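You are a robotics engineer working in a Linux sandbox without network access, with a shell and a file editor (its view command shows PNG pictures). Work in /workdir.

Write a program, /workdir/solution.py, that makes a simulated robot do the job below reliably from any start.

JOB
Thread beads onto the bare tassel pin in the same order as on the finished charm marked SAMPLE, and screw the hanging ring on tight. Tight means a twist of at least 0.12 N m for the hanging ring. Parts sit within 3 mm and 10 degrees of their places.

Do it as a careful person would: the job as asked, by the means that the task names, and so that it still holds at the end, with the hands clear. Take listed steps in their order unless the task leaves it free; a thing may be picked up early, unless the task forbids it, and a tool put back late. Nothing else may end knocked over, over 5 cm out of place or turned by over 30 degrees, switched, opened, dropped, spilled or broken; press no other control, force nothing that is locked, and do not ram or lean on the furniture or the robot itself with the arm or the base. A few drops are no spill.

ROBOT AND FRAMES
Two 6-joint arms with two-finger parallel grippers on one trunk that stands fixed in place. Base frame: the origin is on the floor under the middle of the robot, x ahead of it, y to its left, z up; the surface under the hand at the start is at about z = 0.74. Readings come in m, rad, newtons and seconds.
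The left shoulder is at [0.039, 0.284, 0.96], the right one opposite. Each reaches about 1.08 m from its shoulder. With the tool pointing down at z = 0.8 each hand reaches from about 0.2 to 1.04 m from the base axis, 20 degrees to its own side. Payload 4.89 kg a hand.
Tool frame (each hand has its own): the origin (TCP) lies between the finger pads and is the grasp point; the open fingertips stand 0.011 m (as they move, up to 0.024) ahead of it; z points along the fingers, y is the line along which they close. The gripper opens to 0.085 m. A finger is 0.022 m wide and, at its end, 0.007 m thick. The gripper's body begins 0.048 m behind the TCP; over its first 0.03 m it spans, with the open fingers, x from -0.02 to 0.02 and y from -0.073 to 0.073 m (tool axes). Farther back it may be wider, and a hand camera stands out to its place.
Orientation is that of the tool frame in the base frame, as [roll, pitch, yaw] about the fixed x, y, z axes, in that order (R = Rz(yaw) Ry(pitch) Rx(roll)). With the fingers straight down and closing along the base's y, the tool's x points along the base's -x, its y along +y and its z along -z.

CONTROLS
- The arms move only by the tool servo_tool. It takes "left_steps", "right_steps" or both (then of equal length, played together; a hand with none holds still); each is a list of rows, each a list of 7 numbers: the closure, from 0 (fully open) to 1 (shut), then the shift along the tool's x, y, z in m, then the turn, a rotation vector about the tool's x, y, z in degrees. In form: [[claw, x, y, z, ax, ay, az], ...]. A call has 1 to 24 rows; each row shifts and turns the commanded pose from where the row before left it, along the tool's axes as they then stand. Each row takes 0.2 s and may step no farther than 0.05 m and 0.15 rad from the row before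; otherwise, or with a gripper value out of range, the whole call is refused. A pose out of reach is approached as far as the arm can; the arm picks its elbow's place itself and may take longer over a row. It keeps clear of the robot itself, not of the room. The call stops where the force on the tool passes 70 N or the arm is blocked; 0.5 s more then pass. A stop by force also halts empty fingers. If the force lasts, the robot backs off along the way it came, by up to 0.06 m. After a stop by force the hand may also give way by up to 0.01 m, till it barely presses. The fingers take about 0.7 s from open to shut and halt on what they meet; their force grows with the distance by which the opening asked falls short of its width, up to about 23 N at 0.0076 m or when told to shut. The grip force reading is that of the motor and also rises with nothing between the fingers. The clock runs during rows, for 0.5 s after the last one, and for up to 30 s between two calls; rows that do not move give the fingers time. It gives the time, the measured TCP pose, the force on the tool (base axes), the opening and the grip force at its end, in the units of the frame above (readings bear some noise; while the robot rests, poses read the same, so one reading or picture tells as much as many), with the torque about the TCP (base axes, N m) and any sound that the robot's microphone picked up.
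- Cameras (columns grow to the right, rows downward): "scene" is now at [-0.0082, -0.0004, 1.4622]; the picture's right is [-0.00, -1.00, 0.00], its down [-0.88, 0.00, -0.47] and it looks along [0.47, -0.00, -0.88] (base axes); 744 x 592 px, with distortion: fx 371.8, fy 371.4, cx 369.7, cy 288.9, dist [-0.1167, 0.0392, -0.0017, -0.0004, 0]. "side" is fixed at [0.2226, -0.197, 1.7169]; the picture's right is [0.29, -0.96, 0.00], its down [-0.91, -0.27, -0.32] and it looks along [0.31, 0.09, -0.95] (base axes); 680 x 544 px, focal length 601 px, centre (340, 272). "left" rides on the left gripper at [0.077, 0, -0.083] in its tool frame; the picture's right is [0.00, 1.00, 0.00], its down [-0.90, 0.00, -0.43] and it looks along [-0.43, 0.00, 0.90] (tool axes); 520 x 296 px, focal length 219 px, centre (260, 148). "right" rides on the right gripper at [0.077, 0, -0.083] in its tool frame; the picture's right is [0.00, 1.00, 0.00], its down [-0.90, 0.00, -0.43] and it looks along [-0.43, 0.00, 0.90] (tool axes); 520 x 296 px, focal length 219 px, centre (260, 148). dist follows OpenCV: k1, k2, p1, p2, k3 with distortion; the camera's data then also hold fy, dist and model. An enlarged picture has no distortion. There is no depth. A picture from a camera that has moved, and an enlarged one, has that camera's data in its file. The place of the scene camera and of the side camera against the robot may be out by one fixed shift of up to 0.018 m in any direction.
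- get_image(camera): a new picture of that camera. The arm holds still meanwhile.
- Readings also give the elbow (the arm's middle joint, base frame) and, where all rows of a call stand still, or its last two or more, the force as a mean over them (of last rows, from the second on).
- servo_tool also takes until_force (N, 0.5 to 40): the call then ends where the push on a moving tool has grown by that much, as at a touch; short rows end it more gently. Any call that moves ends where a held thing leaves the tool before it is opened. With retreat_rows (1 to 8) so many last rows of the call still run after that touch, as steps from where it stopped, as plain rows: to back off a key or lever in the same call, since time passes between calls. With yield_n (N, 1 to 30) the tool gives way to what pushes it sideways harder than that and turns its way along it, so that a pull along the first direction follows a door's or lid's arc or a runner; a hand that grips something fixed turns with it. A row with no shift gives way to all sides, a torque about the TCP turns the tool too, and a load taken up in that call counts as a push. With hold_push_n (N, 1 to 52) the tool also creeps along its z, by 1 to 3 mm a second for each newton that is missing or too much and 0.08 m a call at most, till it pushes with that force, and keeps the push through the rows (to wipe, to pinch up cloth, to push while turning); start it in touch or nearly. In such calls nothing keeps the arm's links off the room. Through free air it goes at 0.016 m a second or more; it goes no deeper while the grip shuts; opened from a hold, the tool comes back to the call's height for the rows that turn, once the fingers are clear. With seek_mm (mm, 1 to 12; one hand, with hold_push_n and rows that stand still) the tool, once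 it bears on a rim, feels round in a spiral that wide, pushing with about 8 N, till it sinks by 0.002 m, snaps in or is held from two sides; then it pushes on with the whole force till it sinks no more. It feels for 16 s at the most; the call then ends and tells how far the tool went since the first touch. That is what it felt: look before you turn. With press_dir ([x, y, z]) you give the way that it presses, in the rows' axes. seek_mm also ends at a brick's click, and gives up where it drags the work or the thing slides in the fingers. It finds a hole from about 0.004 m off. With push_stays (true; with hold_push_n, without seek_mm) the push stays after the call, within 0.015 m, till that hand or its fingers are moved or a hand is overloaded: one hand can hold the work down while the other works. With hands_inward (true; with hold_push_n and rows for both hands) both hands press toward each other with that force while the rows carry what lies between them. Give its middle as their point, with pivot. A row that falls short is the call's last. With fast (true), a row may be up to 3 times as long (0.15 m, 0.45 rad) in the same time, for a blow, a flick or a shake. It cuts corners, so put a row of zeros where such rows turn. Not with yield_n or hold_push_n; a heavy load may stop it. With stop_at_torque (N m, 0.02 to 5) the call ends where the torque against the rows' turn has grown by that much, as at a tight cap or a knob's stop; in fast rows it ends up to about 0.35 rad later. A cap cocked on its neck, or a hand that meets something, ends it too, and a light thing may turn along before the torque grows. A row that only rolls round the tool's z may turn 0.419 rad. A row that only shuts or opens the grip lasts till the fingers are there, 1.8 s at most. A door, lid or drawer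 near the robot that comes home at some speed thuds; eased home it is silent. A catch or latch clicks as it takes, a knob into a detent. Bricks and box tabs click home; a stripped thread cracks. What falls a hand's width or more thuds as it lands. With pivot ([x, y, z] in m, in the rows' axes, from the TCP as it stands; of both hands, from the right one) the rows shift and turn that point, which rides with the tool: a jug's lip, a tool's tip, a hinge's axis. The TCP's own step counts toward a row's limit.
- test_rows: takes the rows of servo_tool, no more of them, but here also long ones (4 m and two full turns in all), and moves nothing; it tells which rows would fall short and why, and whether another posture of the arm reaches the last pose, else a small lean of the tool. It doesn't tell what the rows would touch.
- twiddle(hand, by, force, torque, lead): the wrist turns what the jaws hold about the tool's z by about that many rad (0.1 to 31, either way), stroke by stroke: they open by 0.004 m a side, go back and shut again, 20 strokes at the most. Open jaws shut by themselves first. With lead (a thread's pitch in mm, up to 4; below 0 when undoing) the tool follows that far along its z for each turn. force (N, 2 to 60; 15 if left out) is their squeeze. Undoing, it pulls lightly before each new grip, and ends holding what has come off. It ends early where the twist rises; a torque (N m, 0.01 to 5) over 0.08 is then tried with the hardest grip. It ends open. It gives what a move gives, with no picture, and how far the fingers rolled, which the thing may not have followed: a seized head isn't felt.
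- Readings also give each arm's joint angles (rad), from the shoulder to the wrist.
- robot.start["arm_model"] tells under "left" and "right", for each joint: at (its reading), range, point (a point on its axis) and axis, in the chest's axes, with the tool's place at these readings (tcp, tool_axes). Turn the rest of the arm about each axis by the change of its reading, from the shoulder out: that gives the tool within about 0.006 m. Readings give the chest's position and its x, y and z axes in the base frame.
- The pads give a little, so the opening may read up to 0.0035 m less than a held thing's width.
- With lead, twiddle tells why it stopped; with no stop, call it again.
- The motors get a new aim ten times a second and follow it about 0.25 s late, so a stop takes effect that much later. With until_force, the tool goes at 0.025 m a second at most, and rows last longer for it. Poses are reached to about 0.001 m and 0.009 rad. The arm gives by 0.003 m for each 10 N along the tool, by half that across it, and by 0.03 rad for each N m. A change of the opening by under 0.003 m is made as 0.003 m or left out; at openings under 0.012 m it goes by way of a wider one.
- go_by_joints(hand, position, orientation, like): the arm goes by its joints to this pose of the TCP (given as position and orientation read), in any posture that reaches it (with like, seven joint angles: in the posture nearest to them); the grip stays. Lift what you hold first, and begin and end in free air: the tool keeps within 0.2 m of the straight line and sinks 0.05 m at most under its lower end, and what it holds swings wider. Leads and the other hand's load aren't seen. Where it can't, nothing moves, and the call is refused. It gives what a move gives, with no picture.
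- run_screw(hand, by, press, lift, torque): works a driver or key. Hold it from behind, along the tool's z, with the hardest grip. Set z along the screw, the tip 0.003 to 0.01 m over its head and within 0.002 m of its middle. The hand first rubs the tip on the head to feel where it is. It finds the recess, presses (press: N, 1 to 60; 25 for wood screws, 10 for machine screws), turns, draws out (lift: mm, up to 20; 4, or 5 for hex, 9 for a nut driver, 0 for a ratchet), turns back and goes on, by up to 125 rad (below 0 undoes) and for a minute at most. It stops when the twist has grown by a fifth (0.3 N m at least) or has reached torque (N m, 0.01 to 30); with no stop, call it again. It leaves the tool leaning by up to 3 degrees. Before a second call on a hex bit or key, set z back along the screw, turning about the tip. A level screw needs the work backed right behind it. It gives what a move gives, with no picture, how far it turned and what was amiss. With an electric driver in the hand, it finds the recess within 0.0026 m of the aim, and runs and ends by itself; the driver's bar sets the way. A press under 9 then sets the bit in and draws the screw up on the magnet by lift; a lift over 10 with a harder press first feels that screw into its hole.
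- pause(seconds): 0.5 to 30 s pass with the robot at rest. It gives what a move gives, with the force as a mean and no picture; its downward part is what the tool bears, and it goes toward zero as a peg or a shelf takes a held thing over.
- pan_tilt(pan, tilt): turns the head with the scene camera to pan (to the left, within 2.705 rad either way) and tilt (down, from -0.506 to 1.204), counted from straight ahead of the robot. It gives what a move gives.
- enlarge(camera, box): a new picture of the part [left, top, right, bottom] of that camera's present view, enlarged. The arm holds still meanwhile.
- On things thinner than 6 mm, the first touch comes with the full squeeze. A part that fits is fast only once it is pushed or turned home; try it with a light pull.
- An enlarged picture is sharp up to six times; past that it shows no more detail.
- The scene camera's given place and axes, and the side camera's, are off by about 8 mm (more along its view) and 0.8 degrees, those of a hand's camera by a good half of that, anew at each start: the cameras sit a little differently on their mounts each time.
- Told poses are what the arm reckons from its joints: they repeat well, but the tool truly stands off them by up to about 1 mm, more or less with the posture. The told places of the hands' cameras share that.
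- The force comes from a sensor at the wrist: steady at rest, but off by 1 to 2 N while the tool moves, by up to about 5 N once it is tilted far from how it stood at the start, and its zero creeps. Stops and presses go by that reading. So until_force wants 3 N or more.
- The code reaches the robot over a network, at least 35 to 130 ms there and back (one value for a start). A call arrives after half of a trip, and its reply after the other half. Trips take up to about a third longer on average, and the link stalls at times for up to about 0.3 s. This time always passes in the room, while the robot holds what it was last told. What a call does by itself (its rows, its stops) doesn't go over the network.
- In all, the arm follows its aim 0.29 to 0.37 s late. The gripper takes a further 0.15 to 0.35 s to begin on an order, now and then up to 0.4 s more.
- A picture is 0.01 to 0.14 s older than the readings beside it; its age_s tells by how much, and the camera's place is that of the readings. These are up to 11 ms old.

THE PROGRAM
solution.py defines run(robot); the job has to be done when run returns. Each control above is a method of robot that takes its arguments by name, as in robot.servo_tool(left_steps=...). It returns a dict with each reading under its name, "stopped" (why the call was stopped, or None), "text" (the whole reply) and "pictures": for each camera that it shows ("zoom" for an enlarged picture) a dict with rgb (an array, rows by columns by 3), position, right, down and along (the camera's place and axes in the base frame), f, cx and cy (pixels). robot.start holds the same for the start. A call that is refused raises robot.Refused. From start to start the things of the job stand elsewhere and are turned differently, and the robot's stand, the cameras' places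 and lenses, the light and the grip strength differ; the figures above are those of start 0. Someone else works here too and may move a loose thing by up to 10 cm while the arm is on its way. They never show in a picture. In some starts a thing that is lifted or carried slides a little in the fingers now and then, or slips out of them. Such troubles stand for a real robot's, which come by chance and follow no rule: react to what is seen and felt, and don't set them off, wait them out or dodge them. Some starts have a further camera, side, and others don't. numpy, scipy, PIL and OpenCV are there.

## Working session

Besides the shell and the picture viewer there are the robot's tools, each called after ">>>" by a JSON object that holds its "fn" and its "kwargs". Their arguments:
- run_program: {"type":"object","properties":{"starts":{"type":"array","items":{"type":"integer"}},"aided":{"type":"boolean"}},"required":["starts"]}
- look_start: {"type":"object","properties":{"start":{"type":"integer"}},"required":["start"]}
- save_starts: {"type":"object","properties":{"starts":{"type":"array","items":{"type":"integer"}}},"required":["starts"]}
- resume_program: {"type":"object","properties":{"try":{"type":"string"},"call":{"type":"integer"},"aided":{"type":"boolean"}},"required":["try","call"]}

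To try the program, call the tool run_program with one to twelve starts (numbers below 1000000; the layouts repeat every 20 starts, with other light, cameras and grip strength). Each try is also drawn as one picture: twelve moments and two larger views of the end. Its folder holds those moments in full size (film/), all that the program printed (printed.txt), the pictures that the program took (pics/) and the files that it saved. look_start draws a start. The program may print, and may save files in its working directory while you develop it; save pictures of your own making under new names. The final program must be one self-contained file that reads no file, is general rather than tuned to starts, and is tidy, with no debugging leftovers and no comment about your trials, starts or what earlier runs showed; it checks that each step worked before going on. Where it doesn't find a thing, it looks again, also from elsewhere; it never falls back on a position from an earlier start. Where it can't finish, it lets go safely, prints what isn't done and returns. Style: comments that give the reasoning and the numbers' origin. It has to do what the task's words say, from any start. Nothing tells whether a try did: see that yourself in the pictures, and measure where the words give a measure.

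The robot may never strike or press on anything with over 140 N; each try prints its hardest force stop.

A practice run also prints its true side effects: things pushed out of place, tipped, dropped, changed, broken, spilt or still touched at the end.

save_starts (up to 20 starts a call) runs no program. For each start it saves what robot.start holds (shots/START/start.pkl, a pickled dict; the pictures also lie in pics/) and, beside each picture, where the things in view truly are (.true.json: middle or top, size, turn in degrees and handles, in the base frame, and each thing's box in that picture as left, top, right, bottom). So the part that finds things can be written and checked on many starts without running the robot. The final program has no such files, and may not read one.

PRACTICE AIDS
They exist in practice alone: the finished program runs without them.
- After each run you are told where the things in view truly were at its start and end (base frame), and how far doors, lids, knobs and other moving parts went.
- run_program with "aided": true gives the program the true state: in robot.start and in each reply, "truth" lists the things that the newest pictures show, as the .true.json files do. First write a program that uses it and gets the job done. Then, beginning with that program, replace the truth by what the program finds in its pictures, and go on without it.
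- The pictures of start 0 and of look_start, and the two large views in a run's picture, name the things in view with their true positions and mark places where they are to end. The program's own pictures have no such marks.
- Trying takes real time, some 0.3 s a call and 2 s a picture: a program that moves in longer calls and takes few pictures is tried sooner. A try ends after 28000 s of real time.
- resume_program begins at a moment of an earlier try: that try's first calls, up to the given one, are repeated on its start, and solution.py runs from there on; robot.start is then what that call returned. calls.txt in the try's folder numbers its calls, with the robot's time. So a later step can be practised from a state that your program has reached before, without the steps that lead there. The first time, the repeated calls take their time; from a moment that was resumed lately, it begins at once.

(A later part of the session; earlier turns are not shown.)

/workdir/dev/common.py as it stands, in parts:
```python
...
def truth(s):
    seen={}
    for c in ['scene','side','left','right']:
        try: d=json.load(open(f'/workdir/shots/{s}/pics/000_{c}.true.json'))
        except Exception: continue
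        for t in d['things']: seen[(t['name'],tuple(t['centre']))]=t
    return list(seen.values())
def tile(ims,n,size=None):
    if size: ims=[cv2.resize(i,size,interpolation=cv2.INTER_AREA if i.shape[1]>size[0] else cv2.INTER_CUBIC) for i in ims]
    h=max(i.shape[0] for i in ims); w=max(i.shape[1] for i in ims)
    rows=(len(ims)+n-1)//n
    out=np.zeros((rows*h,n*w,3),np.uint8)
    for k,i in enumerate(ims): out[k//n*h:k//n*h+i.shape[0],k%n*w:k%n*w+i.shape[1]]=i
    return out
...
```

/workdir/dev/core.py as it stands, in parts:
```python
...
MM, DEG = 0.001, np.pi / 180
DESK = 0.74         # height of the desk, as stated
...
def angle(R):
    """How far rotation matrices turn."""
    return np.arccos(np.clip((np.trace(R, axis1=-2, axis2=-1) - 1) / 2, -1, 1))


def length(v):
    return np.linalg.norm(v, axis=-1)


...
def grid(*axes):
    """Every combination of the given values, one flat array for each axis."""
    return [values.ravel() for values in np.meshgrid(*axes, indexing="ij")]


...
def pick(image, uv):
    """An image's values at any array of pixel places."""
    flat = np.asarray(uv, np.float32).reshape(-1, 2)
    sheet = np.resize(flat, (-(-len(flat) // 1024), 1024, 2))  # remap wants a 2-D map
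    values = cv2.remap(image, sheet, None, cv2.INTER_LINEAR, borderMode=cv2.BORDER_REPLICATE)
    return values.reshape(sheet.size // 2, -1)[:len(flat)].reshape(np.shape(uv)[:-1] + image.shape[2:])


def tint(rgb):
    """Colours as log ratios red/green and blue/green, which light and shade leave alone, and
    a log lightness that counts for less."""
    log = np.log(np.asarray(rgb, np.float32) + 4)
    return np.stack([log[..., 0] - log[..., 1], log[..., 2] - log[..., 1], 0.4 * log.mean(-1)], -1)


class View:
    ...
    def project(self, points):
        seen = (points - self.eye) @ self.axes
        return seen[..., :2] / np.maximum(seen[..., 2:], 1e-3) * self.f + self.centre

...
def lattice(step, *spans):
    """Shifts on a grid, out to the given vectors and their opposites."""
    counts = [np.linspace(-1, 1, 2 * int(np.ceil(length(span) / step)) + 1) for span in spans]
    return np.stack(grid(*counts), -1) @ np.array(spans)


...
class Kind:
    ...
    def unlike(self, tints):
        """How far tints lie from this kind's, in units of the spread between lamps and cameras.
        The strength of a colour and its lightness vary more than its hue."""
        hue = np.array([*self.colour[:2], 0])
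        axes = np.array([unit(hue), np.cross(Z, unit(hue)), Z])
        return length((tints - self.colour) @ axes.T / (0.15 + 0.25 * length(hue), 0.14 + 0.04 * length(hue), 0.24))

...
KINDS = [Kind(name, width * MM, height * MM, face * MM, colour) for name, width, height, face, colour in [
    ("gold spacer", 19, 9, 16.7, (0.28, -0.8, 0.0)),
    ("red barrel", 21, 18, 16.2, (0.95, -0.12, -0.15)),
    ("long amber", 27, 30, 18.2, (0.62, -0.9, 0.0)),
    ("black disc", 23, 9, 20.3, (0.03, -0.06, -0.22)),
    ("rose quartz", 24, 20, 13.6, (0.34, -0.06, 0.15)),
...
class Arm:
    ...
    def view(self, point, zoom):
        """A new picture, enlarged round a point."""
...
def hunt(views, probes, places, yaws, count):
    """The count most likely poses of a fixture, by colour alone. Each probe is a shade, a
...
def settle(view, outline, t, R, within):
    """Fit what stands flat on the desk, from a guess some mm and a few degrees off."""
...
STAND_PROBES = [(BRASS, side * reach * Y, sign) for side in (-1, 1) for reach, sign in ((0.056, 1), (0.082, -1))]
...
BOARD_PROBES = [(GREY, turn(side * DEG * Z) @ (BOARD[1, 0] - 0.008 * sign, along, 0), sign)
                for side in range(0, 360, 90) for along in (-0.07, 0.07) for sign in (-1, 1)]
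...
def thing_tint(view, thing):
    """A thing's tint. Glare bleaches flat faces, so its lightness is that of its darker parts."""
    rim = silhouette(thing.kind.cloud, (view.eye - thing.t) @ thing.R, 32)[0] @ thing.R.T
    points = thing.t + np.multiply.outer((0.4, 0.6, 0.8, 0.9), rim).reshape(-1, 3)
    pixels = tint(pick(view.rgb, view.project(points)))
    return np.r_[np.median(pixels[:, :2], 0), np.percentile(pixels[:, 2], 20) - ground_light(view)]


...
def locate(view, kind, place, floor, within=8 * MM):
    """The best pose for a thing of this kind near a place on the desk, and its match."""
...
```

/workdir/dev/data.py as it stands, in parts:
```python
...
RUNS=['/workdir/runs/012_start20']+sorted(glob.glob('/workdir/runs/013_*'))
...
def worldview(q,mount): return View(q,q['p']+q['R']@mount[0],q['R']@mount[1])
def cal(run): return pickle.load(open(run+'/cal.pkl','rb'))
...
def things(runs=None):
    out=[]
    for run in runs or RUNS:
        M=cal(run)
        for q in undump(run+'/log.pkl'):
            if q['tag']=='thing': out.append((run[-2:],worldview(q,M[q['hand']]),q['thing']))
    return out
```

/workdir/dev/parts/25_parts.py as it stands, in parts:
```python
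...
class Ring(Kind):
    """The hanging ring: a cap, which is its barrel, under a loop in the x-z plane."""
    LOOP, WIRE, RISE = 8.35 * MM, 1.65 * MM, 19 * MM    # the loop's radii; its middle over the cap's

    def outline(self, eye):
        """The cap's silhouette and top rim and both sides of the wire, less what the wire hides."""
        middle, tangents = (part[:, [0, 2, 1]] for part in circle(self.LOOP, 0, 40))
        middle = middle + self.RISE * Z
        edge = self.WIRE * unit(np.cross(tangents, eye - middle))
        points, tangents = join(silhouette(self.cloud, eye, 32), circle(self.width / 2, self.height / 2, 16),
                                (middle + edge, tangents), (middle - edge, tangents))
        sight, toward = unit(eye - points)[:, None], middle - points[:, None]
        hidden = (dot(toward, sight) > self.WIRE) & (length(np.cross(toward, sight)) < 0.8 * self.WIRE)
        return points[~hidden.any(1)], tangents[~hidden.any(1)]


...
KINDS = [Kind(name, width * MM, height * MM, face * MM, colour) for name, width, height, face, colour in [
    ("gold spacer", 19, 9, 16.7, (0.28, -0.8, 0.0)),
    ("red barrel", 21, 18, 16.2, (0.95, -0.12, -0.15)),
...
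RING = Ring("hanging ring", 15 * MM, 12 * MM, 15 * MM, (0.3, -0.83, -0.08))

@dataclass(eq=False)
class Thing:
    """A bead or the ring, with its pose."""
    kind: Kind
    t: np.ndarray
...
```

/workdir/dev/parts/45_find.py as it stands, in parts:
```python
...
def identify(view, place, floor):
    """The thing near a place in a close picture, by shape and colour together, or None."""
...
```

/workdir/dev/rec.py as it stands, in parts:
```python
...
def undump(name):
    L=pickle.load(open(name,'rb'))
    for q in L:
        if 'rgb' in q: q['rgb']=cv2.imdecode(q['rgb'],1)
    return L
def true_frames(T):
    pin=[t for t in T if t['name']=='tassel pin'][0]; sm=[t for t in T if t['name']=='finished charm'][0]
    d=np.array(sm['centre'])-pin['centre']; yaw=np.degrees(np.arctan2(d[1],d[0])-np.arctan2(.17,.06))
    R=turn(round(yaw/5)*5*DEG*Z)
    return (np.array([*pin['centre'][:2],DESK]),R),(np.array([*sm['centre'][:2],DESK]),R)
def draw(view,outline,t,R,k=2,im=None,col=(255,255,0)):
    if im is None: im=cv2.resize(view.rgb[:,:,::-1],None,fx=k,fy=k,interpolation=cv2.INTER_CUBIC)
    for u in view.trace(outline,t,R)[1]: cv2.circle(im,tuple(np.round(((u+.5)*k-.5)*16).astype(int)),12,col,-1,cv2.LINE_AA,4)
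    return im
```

```bash
cd /workdir; cat dev/parts/40_desk.py dev/parts/45_find.py; cat solution.py; cat dev/rec.py dev/data.py dev/build.py
```

```text
# ---------------------------------------------------------------- the workplace

# A stand's boxes in mm, from its middle on the desk with x toward the back wall: base, top
# plate and the tassel's red head. These are fitted to close pictures.
STAND = np.array([[(-31.5, -44.5, 0), (31.5, 44.5, 12)], [(-19, -40, 88), (19, 40, 105)],
                  [(-11, -11, 105), (11, 11, 111.5)]]) * MM
TABS = np.array([(-12, -67, 0), (12, 67, 1.5)]) * MM    # the brass strip that screws it down
POSTS = np.array([(-10, -36, 0), (10, 36, 88)]) * MM    # two posts with the tassel between
LABEL = np.array([(-56, -42, 0), (-31, 42, 28)]) * MM   # the card SAMPLE
BOARD = np.array([(-95, -95, 0), (95, 95, 6)]) * MM     # the grey bead board
FOOT, TIP = 0.1115, 0.237                               # where the bare pin begins and ends

# The room round the pin's stand, in m and in its frame, measured in the scene pictures:
# back wall, right wall, window sill, window frame, the stationery, and the poster.
ROOM = np.array([[(0.26, -2, -1), (1, 2, 2)], [(-2, -1, -1), (1, -0.52, 2)],
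                 [(0.205, 0.05, 0.14), (1, 2, 0.2)], [(0.225, 0.07, 0.2), (1, 2, 2)],
                 [(-0.24, 0.335, 0), (1, 2, 0.05)], [(0.1, 0.48, 0), (1, 2, 0.32)]])
FREE = np.array([(-0.24, -0.52), (0.26, 0.335)])        # the desk's free top, where things lie

DESK_TOP = Block(DESK * Z, np.eye(3), (-3, -3, -1), (3, 3, 0))
# The robot's own platform and the pole of its head.
TRUNK = [Block(np.zeros(3), np.eye(3), (-0.14, -0.57, 0), (0.17, 0.57, 0.80), 0.01),
         Block.rod(np.array([-0.04, 0, 0.8]), np.array([-0.04, 0, 1.5]), 0.09)]


def stand_blocks(t, R):
    return [Block(t, R, low, high, 1 * MM) for low, high in (*STAND, POSTS)] + [Block(t, R, *TABS, 3 * MM)]


# ---------------------------------------------------------------- finding things in pictures

# How far a fit may move what stands flat on the desk: shifts in m, turns in rad.
LEVEL = (0.01, 0.01, 1e-5, 1e-5, 1e-5, 0.1)
# Log ratios red/green and blue/green, as measured in pictures.
BRASS, TASSEL, GREY = (0.25, -0.75), (0.7, -0.15), (0.0, 0.0)


def hunt(views, probes, places, yaws, count):
    """The count most likely poses of a fixture, by colour alone. Each probe is a shade, a
    point of the fixture, and +1 if the shade belongs there or -1 if it doesn't."""
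    turns = turn(yaws[:, None] * Z)
    score = np.zeros((len(yaws), len(places)))
    for view in views:
        colour = tint(cv2.blur(view.rgb, (3, 3)))[..., :2]
        likeness = {shade: cv2.blur(np.exp(-np.square(length(colour - np.float32(shade)) / 0.25)), (5, 5))
                    for shade, _, _ in probes}
        shown = view.inside(view.project(places), -40)
        for shade, point, sign in probes if shown.any() else ():
            uv = view.project(places[shown] + (turns @ point)[:, None])
            score[:, shown] += sign * pick(likeness[shade], uv) * view.inside(uv)
    poses = []
    for _ in range(count):
        yaw, place = np.unravel_index(score.argmax(), score.shape)
        poses.append((places[place], turns[yaw]))
        score[:, length(places - places[place]) < 0.03] = -np.inf
    return poses


def settle(view, outline, t, R, within):
    """Fit what stands flat on the desk, from a guess some mm and a few degrees off."""
    shifts = lattice(2.5 * length(t - view.eye) / view.f, within * X, within * Y)
    turns = turn(np.outer(np.arange(-9, 10, 3) * DEG, Z)) @ R
    guesses = [(search([view], outline, t, S, shifts), S) for S in turns]
    t, R = max(guesses, key=lambda pose: match([view], outline, *pose))
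    return fit([view], outline, t, R, LEVEL, (3, 2, 2, 1.5))


def pad_outline(_eye):
    """The open finger pads in the tool frame: the light strip along the side that faces the
    camera, and the rim of the gripping face. Sizes in mm, fitted to close pictures."""
    edges = [[(x, y, -7), (x, y, -36)] for x, y in ((11, 0.3), (11, 1.9), (11, 7), (-11, 0.3))]
    edges += [[(11, 2.7, z), (11, 6.2, z)] for z in (-2.6, -37)] * 4    # short, so they count more
    edges += [[(-6, 0.3, 0.7), (6, 0.3, 0.7)], [(-9, 0.3, -37), (9, 0.3, -37)]]
    edges = np.array(edges) * MM + (0, OPEN / 2, fingertip(OPEN))
    return segments(np.r_[edges, edges * (1, -1, 1)], 1 * MM)


def stand_outline(eye):
    """The edges of a stand and its two tabs that its own boxes don't hide."""
    edges = [edge for low, high in STAND for edge in box_edges(low, high, eye)]
    (_, _, _), (x, y, z) = TABS
    for side in (-1, 1):
        corners = np.array([(x, STAND[0, 1, 1], z), (x, y, z), (-x, y, z), (-x, STAND[0, 1, 1], z)]) * (1, side, 1)
        edges += list(zip(corners, corners[1:]))
    points, tangents = segments(edges, 4 * MM)
    probes = points[:, None] + unit(eye - points)[:, None] * np.arange(0.003, 0.16, 0.006)[:, None]
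    hidden = nearest([Block(np.zeros(3), np.eye(3), low, high) for low, high in STAND], probes).min(1) == 0
    return points[~hidden], tangents[~hidden]


def board_outline(_eye):
    corners = BOARD[1] * [(1, 1, 1), (1, -1, 1), (-1, -1, 1), (-1, 1, 1), (1, 1, 1)]
    return segments(list(zip(corners, corners[1:])), 8 * MM)


# A stand shows two brass tabs with none beyond them, and red on top but not beside it.
STAND_PROBES = [(BRASS, side * reach * Y, sign) for side in (-1, 1) for reach, sign in ((0.056, 1), (0.082, -1))]
STAND_PROBES += [(TASSEL, FOOT * Z + shift * X, sign) for shift, sign in ((0, 1), (-0.04, -0.5), (0.04, -0.5))]
# The board is grey just inside each edge and not outside.
BOARD_PROBES = [(GREY, turn(side * DEG * Z) @ (BOARD[1, 0] - 0.008 * sign, along, 0), sign)
                for side in range(0, 360, 90) for along in (-0.07, 0.07) for sign in (-1, 1)]


def spots(view):
    """Places on the desk where something bead-sized differs from its surroundings, the clearest
    first. Asking that it differ in ten of twelve directions rules out the wood's grain and the
    board's edges and corners. The faintest bead, the black disc in glare, differs by 0.09."""
    cell = 2 * MM
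    x, y = np.meshgrid(np.arange(0.1, 1.25, cell), np.arange(-0.9, 0.9, cell))
    places = np.dstack([x, y, np.full_like(x, DESK + 0.01)])
    shown = view.inside(view.project(places), 0)
    left, top, wide, high = cv2.boundingRect(shown.astype(np.uint8))
    if min(wide, high) < 10:
        return []
    places, shown = (array[top:top + high, left:left + wide] for array in (places, shown))
    colour = cv2.medianBlur(pick(tint(cv2.blur(view.rgb, (2, 2))), view.project(places)), 5)
    cells = np.dstack(np.meshgrid(range(wide), range(high)))
    around = 0.023 / cell * heading(np.arange(12) * 30 * DEG)[:, :2]
    contrast = np.sort([length(colour - pick(colour, cells + step)) for step in around], 0)[2]
    contrast = cv2.GaussianBlur(cv2.erode(contrast * shown, np.ones((3, 3))), (0, 0), 2)
    peak = (contrast > 0.07) & (contrast == cv2.dilate(contrast, np.ones((13, 13))))
    return places[peak][np.argsort(-contrast[peak])]


def thing_tint(view, thing):
    """A thing's tint. Glare bleaches flat faces, so its lightness is that of its darker parts."""
    rim = silhouette(thing.kind.cloud, (view.eye - thing.t) @ thing.R, 32)[0] @ thing.R.T
    points = thing.t + np.multiply.outer((0.4, 0.6, 0.8, 0.9), rim).reshape(-1, 3)
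    pixels = tint(pick(view.rgb, view.project(points)))
    return np.r_[np.median(pixels[:, :2], 0), np.percentile(pixels[:, 2], 20) - ground_light(view)]


def ground_light(view):
    return np.median(tint(view.rgb[::4, ::4])[..., 2])


def resting_turns(kind):
    """The ways in which a thing may rest: upright, leaning on the board's edge, or lying."""
    if kind is RING:
        lying = turn(90 * DEG * Y) @ turn(90 * DEG * Z)    # with its loop level
        return [turn(yaw * DEG * Z) for yaw in range(0, 180, 15)] + [
            turn(yaw * DEG * Z) @ lying for yaw in range(0, 360, 15)]
    return [np.eye(3)] + [turn(yaw * DEG * Z) @ turn(tilt * DEG * Y)
                          for tilt, yaws in ((20, range(0, 360, 45)), (90, range(0, 180, 15))) for yaw in yaws]


def locate(view, kind, place, floor, within=8 * MM):
    """The best pose for a thing of this kind near a place on the desk, and its match."""
    def evidence(pose):
        """Clear edges count for a pose and missing ones against it. A mean would favour poses
        that show little but their silhouette."""
        agreement = view.agreement(*view.trace(kind.outline, *pose[:2])[1:])
        return (agreement - 0.4).sum() + 3 * (pose[1][2, 2] > 0.99)     # most things stand upright

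    shifts = lattice(2.5 * length(place - view.eye) / view.f, within * X, within * Y)
    guesses, fits = [], []
    for R in resting_turns(kind):
        leaning = 0.5 < R[2, 2] < 0.99
        height = (DESK if leaning else floor) - (kind.cloud @ R.T)[:, 2].min()
        guesses.append((search([view], kind.outline, view.at_height(view.project(place), height), R, shifts), R))
    for t, R in sorted(guesses, key=evidence)[-4:]:
        tilt = 1e-3 if R[2, 2] > 0.99 else 0.1
        fits.append(fit([view], kind.outline, t, R, (0.003, 0.003, 0.001, tilt, tilt, 0.2), (3, 2, 1.5, 1.5)))
    t, R, score = max(fits, key=evidence)
    return Thing(kind, t, R), score


def identify(view, place, floor):
    """The thing near a place in a close picture, by shape and colour together, or None."""
    light = ground_light(view)
    patch = tint(pick(view.rgb, view.project(place + lattice(2 * MM, 0.008 * X, 0.008 * Y))))
    best, most = None, 0.45
    for kind in KINDS + [RING]:
        if np.percentile(kind.unlike(patch - light * Z), 15) < 1.5:
            thing, score = locate(view, kind, place, floor)
            miss = kind.unlike(thing_tint(view, thing))
            DBG.append((kind.name, round(score, 2), round(miss, 2), round(np.degrees(np.arccos(min(1, abs(thing.R[2, 2])))))))
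            if miss < 1.5 and score - 0.2 * miss > most:
                best, most = thing, score - 0.2 * miss
    return best


DBG = []
import sys; sys.path.insert(0,'/workdir/dev')
from rec import *
def run(robot):
    arms=[Arm(robot,'left'),Arm(robot,'right')]
    T=robot.start['truth']; LOG.append(dict(tag='truth',truth=T))
    pin,smp=true_frames(T)
    sc=robot.start['pictures']['scene']; aim=np.array(sc['position'])+np.array(sc['along'])*(DESK-sc['position'][2])/sc['along'][2]
    tall=stand_blocks(*pin)+stand_blocks(*smp)+[Block(*smp,*LABEL),Block.rod(pin[0]+FOOT*Z,pin[0]+TIP*Z,.002),Block.rod(smp[0]+FOOT*Z,smp[0]+.255*Z,.014)]
    world=tall+[DESK_TOP]+TRUNK+[Block(*pin,lo,hi) for lo,hi in ROOM]
    other=lambda a: arms[1-arms.index(a)]
    def park_pose(a): return a.skeleton(np.array([0,-0.45,1.35,0.2,0,0]))[:2]
    def park(a,blocks):
        g=park_pose(a)
        if length(a.p-g[0])>0.01: a.follow(a.route(blocks+other(a).blocks(),g))
    def pads(a):
        for s in (-1,1): keep('pad',a.view(a.p+a.R@[0.011,s*OPEN/2,0],2.5),a)
    def look(target,dist,toward):
        c=[]
        for a in arms: c+=[(x[0]+(0 if length(a.p-park_pose(a)[0])>0.01 else 0.5),)+x[1:] for x in a.vantages(world,target,dist,toward)]
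        for cost,a,pose,eye in sorted(c,key=lambda x:x[0])[:200]:
            if not in_sight(tall,eye,target): continue
            park(other(a),world)
            path=a.route(world+other(a).blocks(),pose)
            if path is None: print('no route'); continue
            if not a.able(path): print('unable',a.name,a.posture(*pose)); continue
            a.follow(path); return a
        print('no look',target)
    try:
        for a in arms: park(a,[DESK_TOP]+TRUNK)
        for a in arms:
            pads(a); keep('far',a.view(aim,1),a)
            for s in (-1,1): keep('far2',a.view(a.p+a.R@(CAMERA[0]+GAZE+[0,0.58*s,0]),2),a)
            for s in (pin,smp): keep('farstand',a.view(s[0]+.08*Z,6),a,which=s is smp)
        o,R=pin
        for d in ([-.7,0,1],[0,-.5,1]):
            a=look(o+R@[0.0,0.0,0.13],0.3,R@d); keep('stand',a.view(o+.11*Z,2),a); keep('tip',a.view(o+TIP*Z,6),a)
        a=look(smp[0]+R@[-.03,0,.18],0.3,R@[-1,0,0.7]); keep('sample',a.view(smp[0]+.18*Z,2.5),a); keep('samplestand',a.view(smp[0]+.06*Z,2.5),a)
        loose=[t for t in T if t['name'].endswith(('bead','ring'))]; done=set()
        for c in ([-.13,.14],[-.13,-.25],[.12,-.28],[.13,.04]):
            tg=o+R@[*c,0.01]; a=look(tg,0.42,Z)
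            if a is None: continue
            v=keep('survey',a.view(tg,2),a)
            for i,t in enumerate(loose):
                P=np.array(t['centre'])
                if i not in done and v.inside(v.project(P),12) and in_sight(tall,v.eye,P):
                    done.add(i); keep('thing',a.view(P,6),a,thing=t)
        print('seen',len(done),len(loose))
    finally: dump()
"""dev helpers for runs"""
import sys; sys.path.insert(0,'/workdir/dev')
from core import *
import pickle
np.set_printoptions(precision=4,suppress=True,linewidth=200)
LOG=[]
def keep(tag,v,arm=None,**kw):
    LOG.append(dict(tag=tag,rgb=cv2.imencode('.png',v.rgb)[1].ravel(),f=v.f,cx=v.centre[0]+.5,cy=v.centre[1]+.5,eye=v.eye,axes=v.axes,
      hand=arm and arm.name,p=arm and arm.p,R=arm and arm.R,gap=arm and arm.gap,**kw)); return v
def dump(name='log.pkl'): pickle.dump(LOG,open(name,'wb'))
def undump(name):
    L=pickle.load(open(name,'rb'))
    for q in L:
        if 'rgb' in q: q['rgb']=cv2.imdecode(q['rgb'],1)
    return L
def true_frames(T):
    pin=[t for t in T if t['name']=='tassel pin'][0]; sm=[t for t in T if t['name']=='finished charm'][0]
    d=np.array(sm['centre'])-pin['centre']; yaw=np.degrees(np.arctan2(d[1],d[0])-np.arctan2(.17,.06))
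    R=turn(round(yaw/5)*5*DEG*Z)
    return (np.array([*pin['centre'][:2],DESK]),R),(np.array([*sm['centre'][:2],DESK]),R)
def draw(view,outline,t,R,k=2,im=None,col=(255,255,0)):
    if im is None: im=cv2.resize(view.rgb[:,:,::-1],None,fx=k,fy=k,interpolation=cv2.INTER_CUBIC)
    for u in view.trace(outline,t,R)[1]: cv2.circle(im,tuple(np.round(((u+.5)*k-.5)*16).astype(int)),12,col,-1,cv2.LINE_AA,4)
    return im
import sys; sys.path.insert(0,'/workdir/dev')
from rec import *; from common import tile
import glob,os
RUNS=['/workdir/runs/012_start20']+sorted(glob.glob('/workdir/runs/013_*'))
def toolview(q,mount=CAMERA): return View(q,*mount)
def worldview(q,mount): return View(q,q['p']+q['R']@mount[0],q['R']@mount[1])
def cal(run): return pickle.load(open(run+'/cal.pkl','rb'))
BYNAME={k.name:k for k in KINDS+[RING]}
def kind_of(t): return BYNAME[t['name'].replace(' bead','')]
def things(runs=None):
    out=[]
    for run in runs or RUNS:
        M=cal(run)
        for q in undump(run+'/log.pkl'):
            if q['tag']=='thing': out.append((run[-2:],worldview(q,M[q['hand']]),q['thing']))
    return out
import glob,sys
src=''.join(open(f).read() for f in sorted(glob.glob('/workdir/dev/parts/*.py')))
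open('/workdir/dev/core.py','w').write(src)
if len(sys.argv)>1: open('/workdir/solution.py','w').write(src)
```

```bash
cd /workdir; cat dev/t_id.py dev/t_pad.py dev/t_spot.py dev/sh.py dev/common.py
```

```text
from data import *
import core,time
D=things(); rng=np.random.default_rng(0); bad=0; cols={}; margins=[]; ims=[]; t0=time.time()
for s,v,t in D:
    k=kind_of(t); c=np.array(t['centre']); core.DBG.clear()
    floor=DESK+(0.006 if t['foot_top_z'][0]>.744 else 0)
    place=v.at_height(v.project(c),DESK+.01)+np.r_[rng.uniform(-.004,.004,2),0]
    th=identify(v,place,floor)
    tilt=th and np.degrees(np.arccos(min(1,abs(th.R[2,2])))); tt=t.get('tilt',0); tt=min(tt,180-tt)
    sc=sorted([(d[1]-.2*d[2],d[0]) for d in core.DBG])[::-1]
    if th is None or th.kind is not k or abs(tilt-tt)>8 or sc[0][0]<.6 or (len(sc)>1 and sc[0][0]-sc[1][0]<.2):
        print(s,k.name,tt,th and th.kind.name,[(a,float(b),float(c),d) for a,b,c,d in core.DBG])
        if th: ims.append(cv2.getRectSubPix(draw(v,th.kind.outline,th.t,th.R,2),(240,240),tuple(v.project(th.t)*2)))
    if th and th.kind is k:
        rim = silhouette(k.cloud, (v.eye - th.t) @ th.R, 32)[0] @ th.R.T
        px = tint(pick(v.rgb, v.project(th.t + np.multiply.outer((0.5, 0.7, 0.8, 0.9), rim)))).reshape(-1, 3)
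        cols.setdefault(k.name,[]).append(np.median(px[np.argsort(px[:,2])[:64]],0)-ground_light(v)*Z)
        if k is RING: print('   ring yaw err',round((np.degrees(np.arctan2(th.R[1,0],th.R[0,0]))-t['yaw']+90)%180-90),((th.t-c)*1000).round(1))
print(len(D),(time.time()-t0)/len(D))
for k,a in cols.items(): print(k,np.mean(a,0).round(2),np.min(a,0).round(2),np.max(a,0).round(2))
if ims: cv2.imwrite('v.png',tile(ims[:24],8))
from data import *
def pad_outline(p):
    inner,outer,short,long,face,end,half=np.array(p)*MM; tip=fingertip(OPEN); g=OPEN/2; back=tip-long
    pairs=[[(x,g+y,tip-.007),(x,g+y,back+MM)] for x,y in ((half,face),(half,inner),(half,outer),(-half,face))]
    pairs+=[[(half,g+inner+.8*MM,z),(half,g+outer-.8*MM,z)] for z in (tip-short,back)]*4
    pairs+=[[(-.006,g+face,tip+end),(.006,g+face,tip+end)],[(-.009,g+face,back),(.009,g+face,back)]]
    pairs=np.array(pairs)
    out=segments(np.r_[pairs,pairs*(1,-1,1)],0.001)
    return lambda eye: out
p=np.array([1.8,7.0,2.5,37.0,0.3,0.0,11]); I=np.eye(3)
D=[]
for run in RUNS:
    L=undump(run+'/log.pkl')
    for h in ('left','right'):
        D.append((run,h,[toolview(q) for q in L if q['tag']=='far' and q['hand']==h],[toolview(q) for q in L if q['tag']=='pad' and q['hand']==h]))
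def fitall(p):
    o=pad_outline(p); out=[]
    for run,h,far,V in D:
        t=search(far,o,np.zeros(3),I,lattice(1.5*MM,*(CAMERA[1].T*np.array([[.012],[.012],[.021]]))))
        t,R,s0=fit(far,o,t,I,[.01]*3+[.01]*3,(3,2))
        t=search(V,o,t,R,lattice(.4*MM,*(CAMERA[1].T*np.array([[.002],[.002],[.004]]))))
        out.append(fit(V,o,t,R,[.01]*3+[.01]*3,(3,2,2,1.5)))
    return out
def sharp(p,F):
    o=pad_outline(p)
    return np.mean([np.log1p(np.maximum(v.across(*v.trace(o,t,R)[1:])[0],0)).mean() for (_,_,_,V),(t,R,s) in zip(D,F) for v in V])
for it in range(4):
    F=fitall(p)
    for k in range(6):
        g=np.arange(-1,1.01,.1); p[k]+=g[np.argmax([sharp(p+d*np.eye(7)[k],F) for d in g])]
    print(p,np.mean([f[2] for f in F]))
F=fitall(p); ims=[]; M={}
for (run,h,far,V),(t,R,s) in zip(D,F):
    m=M.setdefault(run,{})[h]=(R.T@(CAMERA[0]-t),R.T@CAMERA[1])
    print(run[-2:],h,round(s,2),((m[0]-CAMERA[0])@CAMERA[1]*1000).round(1),Rotation.from_matrix(CAMERA[1].T@m[1]).as_rotvec(degrees=True).round(2))
    ims.append(draw(V[0],pad_outline(p),t,R,1)[100:,150:380])
for run in M: pickle.dump(M[run],open(run+'/cal.pkl','wb'))
cv2.imwrite('/workdir/dev/v.png',tile(ims,8))
from data import *
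import time
TP=[];FP=[];tabs=[]
for run in RUNS:
    M=cal(run); L=undump(run+'/log.pkl'); T=L[0]['truth']; pin,smp=true_frames(T)
    tall=stand_blocks(*pin)+stand_blocks(*smp)+[Block(*smp,*LABEL),Block.rod(pin[0]+FOOT*Z,pin[0]+TIP*Z,.002),Block.rod(smp[0]+FOOT*Z,smp[0]+.255*Z,.014)]
    loose=[t for t in T if t['name'].endswith(('bead','ring'))]; C=np.array([t['centre'] for t in loose])
    for q in L:
        if q['tag']=='survey':
            v=worldview(q,M[q['hand']]); t0=time.time(); S=spots(v); dt=time.time()-t0
            P=np.array([s[0] for s in S]).reshape(-1,3)
            for t,c in zip(loose,C):
                if v.inside(v.project(c),15) and in_sight(tall,v.eye,c):
                    d=length((P-c)[:,:2]); i=d.argmin(); TP.append((S[i][2] if d[i]<.012 else 0,d[i]*1000,t['name'],run[-2:]))
            for p,col,c in S:
                loc=(p-pin[0])@pin[1]
                if length((C-p)[:,:2]).min()>.014 and (loc[:2]>FREE[0]).all() and (loc[:2]<FREE[1]).all() and in_sight(tall,v.eye,p) and nearest(tall,p)>.008: FP.append((round(float(c),3),run[-2:],loc[:2].round(2)))
        if q['tag']=='far2':
            v=worldview(q,M[q['hand']]); S=spots(v); P=np.array([s[0] for s in S]).reshape(-1,3)
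            for st in (pin,smp):
                for sg in (-1,1):
                    c=st[0]+st[1]@[0,sg*.056,0.002]
                    if v.inside(v.project(c),10) and in_sight(tall,v.eye,c+.004*Z):
                        d=length((P-c)[:,:2]); i=d.argmin(); tabs.append(np.r_[S[i][2],d[i]*1000,i,len(S),S[i][1][:2]])
print(dt,len(TP),[(round(float(a),2),round(b),c,d) for a,b,c,d in sorted(TP)[:10]],max(t[1] for t in TP))
print(len(FP),sorted(FP,key=lambda x:-x[0])[:24])
tabs=np.array(tabs); print(len(tabs),np.percentile(tabs,[0,10,50,90,100],axis=0).round(2))
import sys; sys.path.insert(0,'/workdir/dev')
from rec import *; from common import tile
run,n,w=sys.argv[1],int(sys.argv[2]),int(sys.argv[3]); tags=sys.argv[4:]
import glob
ims=[]
for r in sorted(glob.glob('/workdir/runs/'+run)):
  for i,q in enumerate(undump(r+'/log.pkl')):
    if 'rgb' in q and (not tags or q['tag'] in tags or str(i) in tags):
        im=cv2.resize(q['rgb'][:,:,::-1],(w,w*296//520),interpolation=cv2.INTER_AREA if w<520 else cv2.INTER_CUBIC); cv2.putText(im,f"{i} {q['tag']}",(3,12),0,.45,(0,255,0)); ims.append(im)
cv2.imwrite('/workdir/dev/v.png',tile(ims,n))
import numpy as np, cv2, pickle, json, glob
def proj(p, X):
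    d = np.asarray(X,float) - np.asarray(p['position'])
    z = d @ np.asarray(p['along'])
    x, y = d @ np.asarray(p['right']) / z, d @ np.asarray(p['down']) / z
    if 'dist' in p:
        k1,k2,p1,p2,k3 = p['dist']; r2=x*x+y*y
        s=1+k1*r2+k2*r2*r2+k3*r2**3
        x,y = x*s+2*p1*x*y+p2*(r2+2*x*x), y*s+p1*(r2+2*y*y)+2*p2*x*y
    return np.stack([p['cx']+p['f']*x, p['cy']+p.get('fy',p['f'])*y],-1)
def load(s): return pickle.load(open(f'/workdir/shots/{s}/start.pkl','rb'))
def truth(s):
    seen={}
    for c in ['scene','side','left','right']:
        try: d=json.load(open(f'/workdir/shots/{s}/pics/000_{c}.true.json'))
        except Exception: continue
        for t in d['things']: seen[(t['name'],tuple(t['centre']))]=t
    return list(seen.values())
def tile(ims,n,size=None):
    if size: ims=[cv2.resize(i,size,interpolation=cv2.INTER_AREA if i.shape[1]>size[0] else cv2.INTER_CUBIC) for i in ims]
    h=max(i.shape[0] for i in ims); w=max(i.shape[1] for i in ims)
    rows=(len(ims)+n-1)//n
    out=np.zeros((rows*h,n*w,3),np.uint8)
    for k,i in enumerate(ims): out[k//n*h:k//n*h+i.shape[0],k%n*w:k%n*w+i.shape[1]]=i
    return out
def pic(path):
    p=json.load(open(path[:-4]+'.json'))
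    p={k:(np.array(v) if isinstance(v,list) else v) for k,v in p.items()}
    p['rgb']=cv2.imread(path)[:,:,::-1].copy()
    return p
```

View /workdir/start0/pics/000_scene.png

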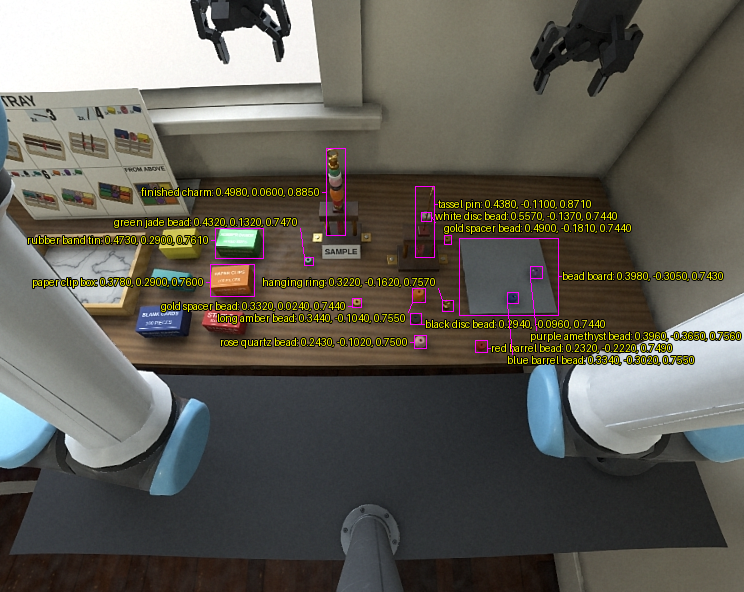

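```bash
cd /workdir; sed -i 's/LOOP, WIRE, RISE = 8.35 \* MM, 1.65 \* MM, 19 \* MM /LOOP, WIRE, RISE = 8.6 * MM, 1.6 * MM, 17.7 * MM/' dev/parts/25_parts.py; grep -n "LOOP, WIRE" dev/parts/25_parts.py
python - <<'E'
s=open('dev/t_id.py').read()
a=s.index("        rim = silhouette"); b=s.index("        if k is RING")
s=s[:a]+"        cols.setdefault(k.name,[]).append(thing_tint(v,th))\n"+s[b:]
open('dev/t_id.py','w').write(s)
E
python dev/build.py; cd dev; python t_id.py
```

```text
40:    LOOP, WIRE, RISE = 8.6 * MM, 1.6 * MM, 17.7 * MM   # the loop's radii; its middle over the cap's
20 hanging ring 0 hanging ring [('gold spacer', 0.44, 1.71, 89), ('long amber', 0.24, 1.6, 89), ('hanging ring', 0.83, 1.29, 0)]
   ring yaw err 3 [ -0.5   0.2 -11.1]
21 hanging ring 0 hanging ring [('gold spacer', 0.45, 0.43, 88), ('long amber', 0.23, 1.78, 89), ('hanging ring', 0.69, 0.54, 0)]
   ring yaw err -1 [  0.6  -1.1 -11.1]
   ring yaw err -1 [ -0.2  -1.4 -11. ]
   ring yaw err -1 [ -0.6   0.8 -11. ]
24 black disc 19 black disc [('black disc', 0.7, 1.02, 21)]
27 hanging ring 0 hanging ring [('gold spacer', 0.57, 1.17, 89), ('long amber', 0.21, 1.71, 90), ('hanging ring', 0.75, 0.88, 0)]
   ring yaw err 0 [ -0.8   0.2 -11. ]
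27 white disc 0 white disc [('black disc', 0.96, 1.59, 0), ('rose quartz', 0.69, 1.59, 88), ('white disc', 0.96, 0.64, 0)]
   ring yaw err 0 [ -0.4   0.6 -11. ]
   ring yaw err -2 [  1.5   0.8 -11. ]
   ring yaw err -1 [  0.6   0.4 -11. ]
32 gold spacer 0 None [('gold spacer', 0.94, 1.5, 0), ('hanging ring', 0.3, 1.45, 0)]
34 hanging ring 0 None [('gold spacer', 0.44, 1.47, 89), ('long amber', 0.23, 2.0, 90), ('hanging ring', 0.66, 1.1, 0)]
   ring yaw err -3 [  0.7  -0.5 -11. ]
109 0.19271207730704493
gold spacer [ 0.26 -0.78 -0.07] [ 0.11 -0.91 -0.29] [ 0.32 -0.65  0.06]
black disc [ 0.03 -0.06 -0.24] [-0.03 -0.21 -0.37] [ 0.1   0.02 -0.13]
rose quartz [ 0.33 -0.05  0.1 ] [ 0.3  -0.15 -0.03] [0.39 0.01 0.21]
green jade [-0.52 -0.35 -0.13] [-0.65 -0.41 -0.26] [-0.33 -0.28 -0.06]
red barrel [ 0.92 -0.14 -0.25] [ 0.82 -0.21 -0.37] [ 1.03 -0.04 -0.14]
hanging ring [ 0.3  -0.84 -0.19] [ 0.24 -0.95 -0.38] [ 0.33 -0.72 -0.05]
purple amethyst [ 0.37  0.52 -0.14] [ 0.34  0.46 -0.19] [ 0.41  0.61 -0.12]
white disc [ 0.03 -0.1   0.29] [ 0.   -0.2   0.16] [ 0.09 -0.05  0.35]
long amber [ 0.62 -0.98 -0.11] [ 0.57 -1.16 -0.26] [ 0.66 -0.73 -0.04]
blue barrel [-0.19  0.52 -0.24] [-0.24  0.42 -0.29] [-0.14  0.6  -0.21]
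```

```bash
cd /workdir; python - <<'E'
s=open('dev/parts/25_parts.py').read()
a=s.index('    ("gold spacer", 19'); b=s.index('\n\n\n@dataclass(eq=False)')
s=s[:a]+'''    ("gold spacer", 19, 9, 16.7, (0.24, -0.78, -0.1)),
    ("red barrel", 21, 18, 16.2, (0.92, -0.13, -0.25)),
    ("long amber", 27, 30, 18.2, (0.62, -0.96, -0.13)),
    ("black disc", 23, 9, 20.3, (0.03, -0.07, -0.24)),
    ("rose quartz", 24, 20, 13.6, (0.33, -0.06, 0.1)),
    ("white disc", 23, 9, 20.3, (0.03, -0.11, 0.27)),
    ("green jade", 19, 14, 14.1, (-0.51, -0.35, -0.14)),
    ("blue barrel", 21, 18, 16.2, (-0.19, 0.52, -0.24)),
    ("purple amethyst", 24, 20, 13.6, (0.37, 0.52, -0.14))]]
RING = Ring("hanging ring", 15 * MM, 12 * MM, 15 * MM, (0.3, -0.84, -0.2))'''+s[b:]
open('dev/parts/25_parts.py','w').write(s)
E
python dev/build.py; cd dev; python t_id.py | grep -v "yaw err"
cat > t_stand.py <<'E'
from data import *
import time
ims=[]
for run in RUNS:
    M=cal(run); L=undump(run+'/log.pkl'); T=L[0]['truth']; pin,smp=true_frames(T)
    V=[worldview(q,M[q['hand']]) for q in L if q['tag']=='far2']
    x,y=grid(np.arange(0.25,1.15,.005),np.arange(-.7,.7,.005)); places=np.c_[x,y,np.full_like(x,DESK)]
    t0=time.time(); H=hunt(V,STAND_PROBES,places,np.arange(0,180,10)*DEG,8); dt=time.time()-t0
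    out=[]
    for st in (pin,smp):
        d=[length(h[0]-st[0]) for h in H]; i=int(np.argmin(d)); e=np.degrees(angle(H[i][1].T@st[1])); e=min(e,180-e)
        out.append((i,round(d[i]*1000),round(e)))
        for q in L:
            if q['tag']=='farstand' and q['which']==(st is smp):
                v=worldview(q,M[q['hand']]); t,R,s=settle(v,stand_outline,*H[i],0.012); e=np.degrees(angle(R.T@st[1])); e=min(e,180-e)
                out.append((q['hand'][0],round(float(s),2),round(length(t-st[0])*1000),round(e)))
                ims.append(cv2.resize(draw(v,stand_outline,t,R,2),(312,178),interpolation=cv2.INTER_AREA))
    b=[t for t in T if t['name']=='bead board'][0]
    B=hunt(V,BOARD_PROBES,places,np.arange(0,90,6)*DEG,3)
    print(run[-2:],round(dt,1),out,[(round(length((h[0]-b['centre'])[:2])*1000),round((np.degrees(np.arctan2(h[1][1,0],h[1][0,0]))-b['yaw']+45)%90-45)) for h in B])
cv2.imwrite('v.png',tile(ims[:24],4))
E
python t_stand.py
```

```text
23 hanging ring 0 hanging ring [('gold spacer', 0.47, 0.4, 90), ('long amber', 0.26, 1.56, 90), ('hanging ring', 0.66, 0.32, 0)]
24 black disc 19 black disc [('black disc', 0.7, 0.94, 21)]
27 red barrel 85 red barrel [('red barrel', 0.67, 0.46, 86), ('rose quartz', 0.59, 2.47, 90)]
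30 hanging ring 0 hanging ring [('gold spacer', 0.49, 0.64, 90), ('long amber', 0.18, 1.69, 89), ('hanging ring', 0.7, 0.63, 0)]
34 gold spacer 0 None [('rose quartz', 0.5, 4.06, 21)]
34 hanging ring 0 hanging ring [('gold spacer', 0.44, 1.16, 89), ('long amber', 0.23, 1.79, 90), ('hanging ring', 0.66, 0.63, 0)]
38 hanging ring 0 hanging ring [('gold spacer', 0.61, 0.64, 90), ('long amber', 0.3, 1.62, 90), ('hanging ring', 0.73, 0.27, 0)]
109 0.18590167465559934
gold spacer [ 0.26 -0.78 -0.07] [ 0.11 -0.91 -0.29] [ 0.32 -0.54  0.06]
black disc [ 0.03 -0.06 -0.24] [-0.03 -0.21 -0.37] [ 0.1   0.02 -0.13]
rose quartz [ 0.33 -0.05  0.1 ] [ 0.3  -0.15 -0.03] [0.39 0.01 0.21]
green jade [-0.52 -0.35 -0.13] [-0.65 -0.41 -0.26] [-0.33 -0.28 -0.06]
red barrel [ 0.92 -0.14 -0.25] [ 0.82 -0.21 -0.37] [ 1.03 -0.04 -0.14]
hanging ring [ 0.31 -0.85 -0.21] [ 0.24 -0.95 -0.38] [ 0.35 -0.72 -0.05]
purple amethyst [ 0.37  0.52 -0.14] [ 0.34  0.46 -0.19] [ 0.41  0.61 -0.12]
white disc [ 0.03 -0.1   0.29] [ 0.   -0.2   0.16] [ 0.09 -0.05  0.35]
long amber [ 0.62 -0.98 -0.11] [ 0.57 -1.16 -0.26] [ 0.66 -0.73 -0.04]
blue barrel [-0.19  0.52 -0.24] [-0.24  0.42 -0.29] [-0.14  0.6  -0.21]Traceback (most recent call last):
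  File "/workdir/dev/t_stand.py", line 18, in <module>
    b=[t for t in T if t['name']=='bead board'][0]
      ~~~~~~~~~~~~~~~~~~~~~~~~~~~~~~~~~~~~~~~~~^^^
IndexError: list index out of range
```

```bash
cd /workdir/dev; python - <<'E'
from data import *
from common import truth
print([t for t in truth(0) if t['name']=='bead board'])
L=undump(RUNS[0]+'/log.pkl'); print([t['name'] for t in L[0]['truth']])
D=things(); ims=[]
for s,v,t in D:
    if t['name'].startswith('gold') and s in('34','32'):
        c=np.array(t['centre']); ims.append(cv2.resize(cv2.getRectSubPix(v.rgb[:,:,::-1].copy(),(120,120),tuple(v.project(c))),None,fx=2,fy=2))
        th,sc=locate(v,KINDS[0],c,DESK); print(s,sc,thing_tint(v,th))
cv2.imwrite('v.png',tile(ims,4))
E
```

```text
[{'name': 'bead board', 'centre': [0.398, -0.305, 0.743], 'size': [0.19, 0.19, 0.006], 'yaw': -90.0, 'tilt': 0, 'foot_top_z': [0.74, 0.746], 'box': [214, 0, 329, 51]}]
['gold spacer bead', 'red barrel bead', 'long amber bead', 'black disc bead', 'rose quartz bead', 'white disc bead', 'green jade bead', 'gold spacer bead', 'hanging ring', 'finished charm', 'rubber band tin', 'paper clip box', 'memo block', 'tassel pin', 'purple amethyst bead', 'staple box']
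32 0.9522289341089163 [ 0.2023 -0.7048  0.0257]
32 0.9434616209881671 [ 0.1078 -0.5428 -0.2815]
34 0.9357961664124618 [ 0.2517 -0.7223  0.0183]
34 0.9258664620650778 [ 0.1084 -0.6464 -0.2004]
```

View /workdir/dev/v.png

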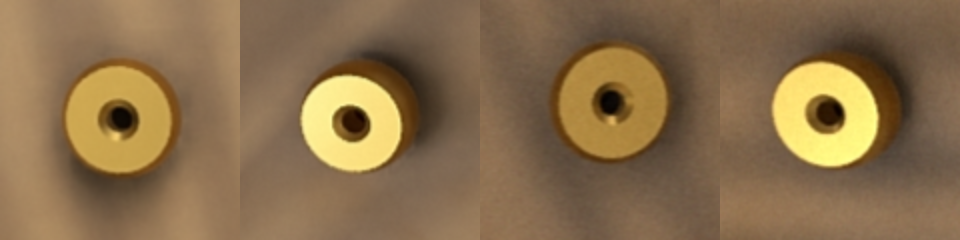

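```bash
cd /workdir; python - <<'E'
s=open('dev/parts/45_find.py').read()
a=s.index('def identify'); 
s=s[:a]+'''def identify(view, place, floor, kinds=(*KINDS, RING)):
    """The thing near a place in a close picture, by shape and colour together, or None.
    True fits are worth 0.5 to 0.95; fits to the wood's grain stay under 0.35."""
    patch = tint(pick(view.rgb, view.project(place + lattice(2 * MM, 0.01 * X, 0.01 * Y))))
    best, most = None, 0.42
    for kind in kinds:
        patch[:, 2] = kind.colour[2]
        if np.percentile(kind.unlike(patch), 10) < 1.5:     # enough of its hue to be worth a fit
            thing, score = locate(view, kind, place, floor)
            miss = kind.unlike(thing_tint(view, thing))
            DBG.append((kind.name, round(score, 2), round(miss, 2), round(np.degrees(np.arccos(min(1, abs(thing.R[2, 2])))))))
            if miss < 2 and score - 0.2 * miss > most:
                best, most = thing, score - 0.2 * miss
    return best


DBG = []
'''
open('dev/parts/45_find.py','w').write(s)
s=open('dev/t_stand.py').read()
s=s.replace("b=[t for t in T if t['name']=='bead board'][0]","b=[t for t in truth(int(run[-2:])%20) if t['name']=='bead board'][0]").replace("import time","import time\nfrom common import truth")
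open('dev/t_stand.py','w').write(s)
E
python dev/build.py; cd dev; python t_id.py | grep -v "yaw err" | head -30; python t_stand.py
```

```text
23 hanging ring 0 hanging ring [('gold spacer', 0.47, 0.4, 90), ('long amber', 0.26, 1.56, 90), ('hanging ring', 0.66, 0.32, 0)]
24 black disc 19 black disc [('gold spacer', 0.54, 1.68, 0), ('black disc', 0.7, 0.94, 21), ('rose quartz', 0.57, 2.28, 90), ('white disc', 0.7, 2.39, 21), ('hanging ring', 0.23, 1.85, 0)]
27 red barrel 85 red barrel [('gold spacer', 0.61, 4.73, 0), ('red barrel', 0.67, 0.46, 86), ('rose quartz', 0.59, 2.47, 90)]
30 hanging ring 0 hanging ring [('gold spacer', 0.49, 0.64, 90), ('long amber', 0.18, 1.69, 89), ('hanging ring', 0.7, 0.63, 0)]
34 hanging ring 0 hanging ring [('gold spacer', 0.44, 1.16, 89), ('long amber', 0.23, 1.79, 90), ('rose quartz', 0.37, 5.17, 89), ('white disc', 0.5, 4.87, 89), ('hanging ring', 0.66, 0.63, 0)]
38 hanging ring 0 hanging ring [('gold spacer', 0.61, 0.64, 90), ('long amber', 0.3, 1.62, 90), ('hanging ring', 0.73, 0.27, 0)]
109 0.3121130969546257
gold spacer [ 0.25 -0.77 -0.08] [ 0.11 -0.91 -0.29] [ 0.32 -0.54  0.06]
black disc [ 0.03 -0.06 -0.24] [-0.03 -0.21 -0.37] [ 0.1   0.02 -0.13]
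rose quartz [ 0.33 -0.05  0.1 ] [ 0.3  -0.15 -0.03] [0.39 0.01 0.21]
green jade [-0.52 -0.35 -0.13] [-0.65 -0.41 -0.26] [-0.33 -0.28 -0.06]
red barrel [ 0.92 -0.14 -0.25] [ 0.82 -0.21 -0.37] [ 1.03 -0.04 -0.14]
hanging ring [ 0.31 -0.85 -0.21] [ 0.24 -0.95 -0.38] [ 0.35 -0.72 -0.05]
purple amethyst [ 0.37  0.52 -0.14] [ 0.34  0.46 -0.19] [ 0.41  0.61 -0.12]
white disc [ 0.03 -0.1   0.29] [ 0.   -0.2   0.16] [ 0.09 -0.05  0.35]
long amber [ 0.62 -0.98 -0.11] [ 0.57 -1.16 -0.26] [ 0.66 -0.73 -0.04]
blue barrel [-0.19  0.52 -0.24] [-0.24  0.42 -0.29] [-0.14  0.6  -0.21]
20 0.6 [(0, 5, 10), ('l', 0.58, 4, 0), ('r', 0.72, 3, 0), (1, 6, 0), ('l', 0.52, 4, 0), ('r', 0.62, 3, 0)] [(5, 0), (37, 42), (27, 42)]
21 1.0 [(0, 6, 0), ('l', 0.66, 3, 0), ('r', 0.66, 1, 0), (0, 186, 0), ('l', 0.52, 181, 0), ('r', 0.64, 182, 0)] [(5, 0), (879, 0), (75, 0)]Traceback (most recent call last):
  File "/workdir/dev/t_stand.py", line 19, in <module>
    b=[t for t in truth(int(run[-2:])%20) if t['name']=='bead board'][0]
      ~~~~~~~~~~~~~~~~~~~~~~~~~~~~~~~~~~~~~~~~~~~~~~~~~~~~~~~~~~~~~~~^^^
IndexError: list index out of range
```

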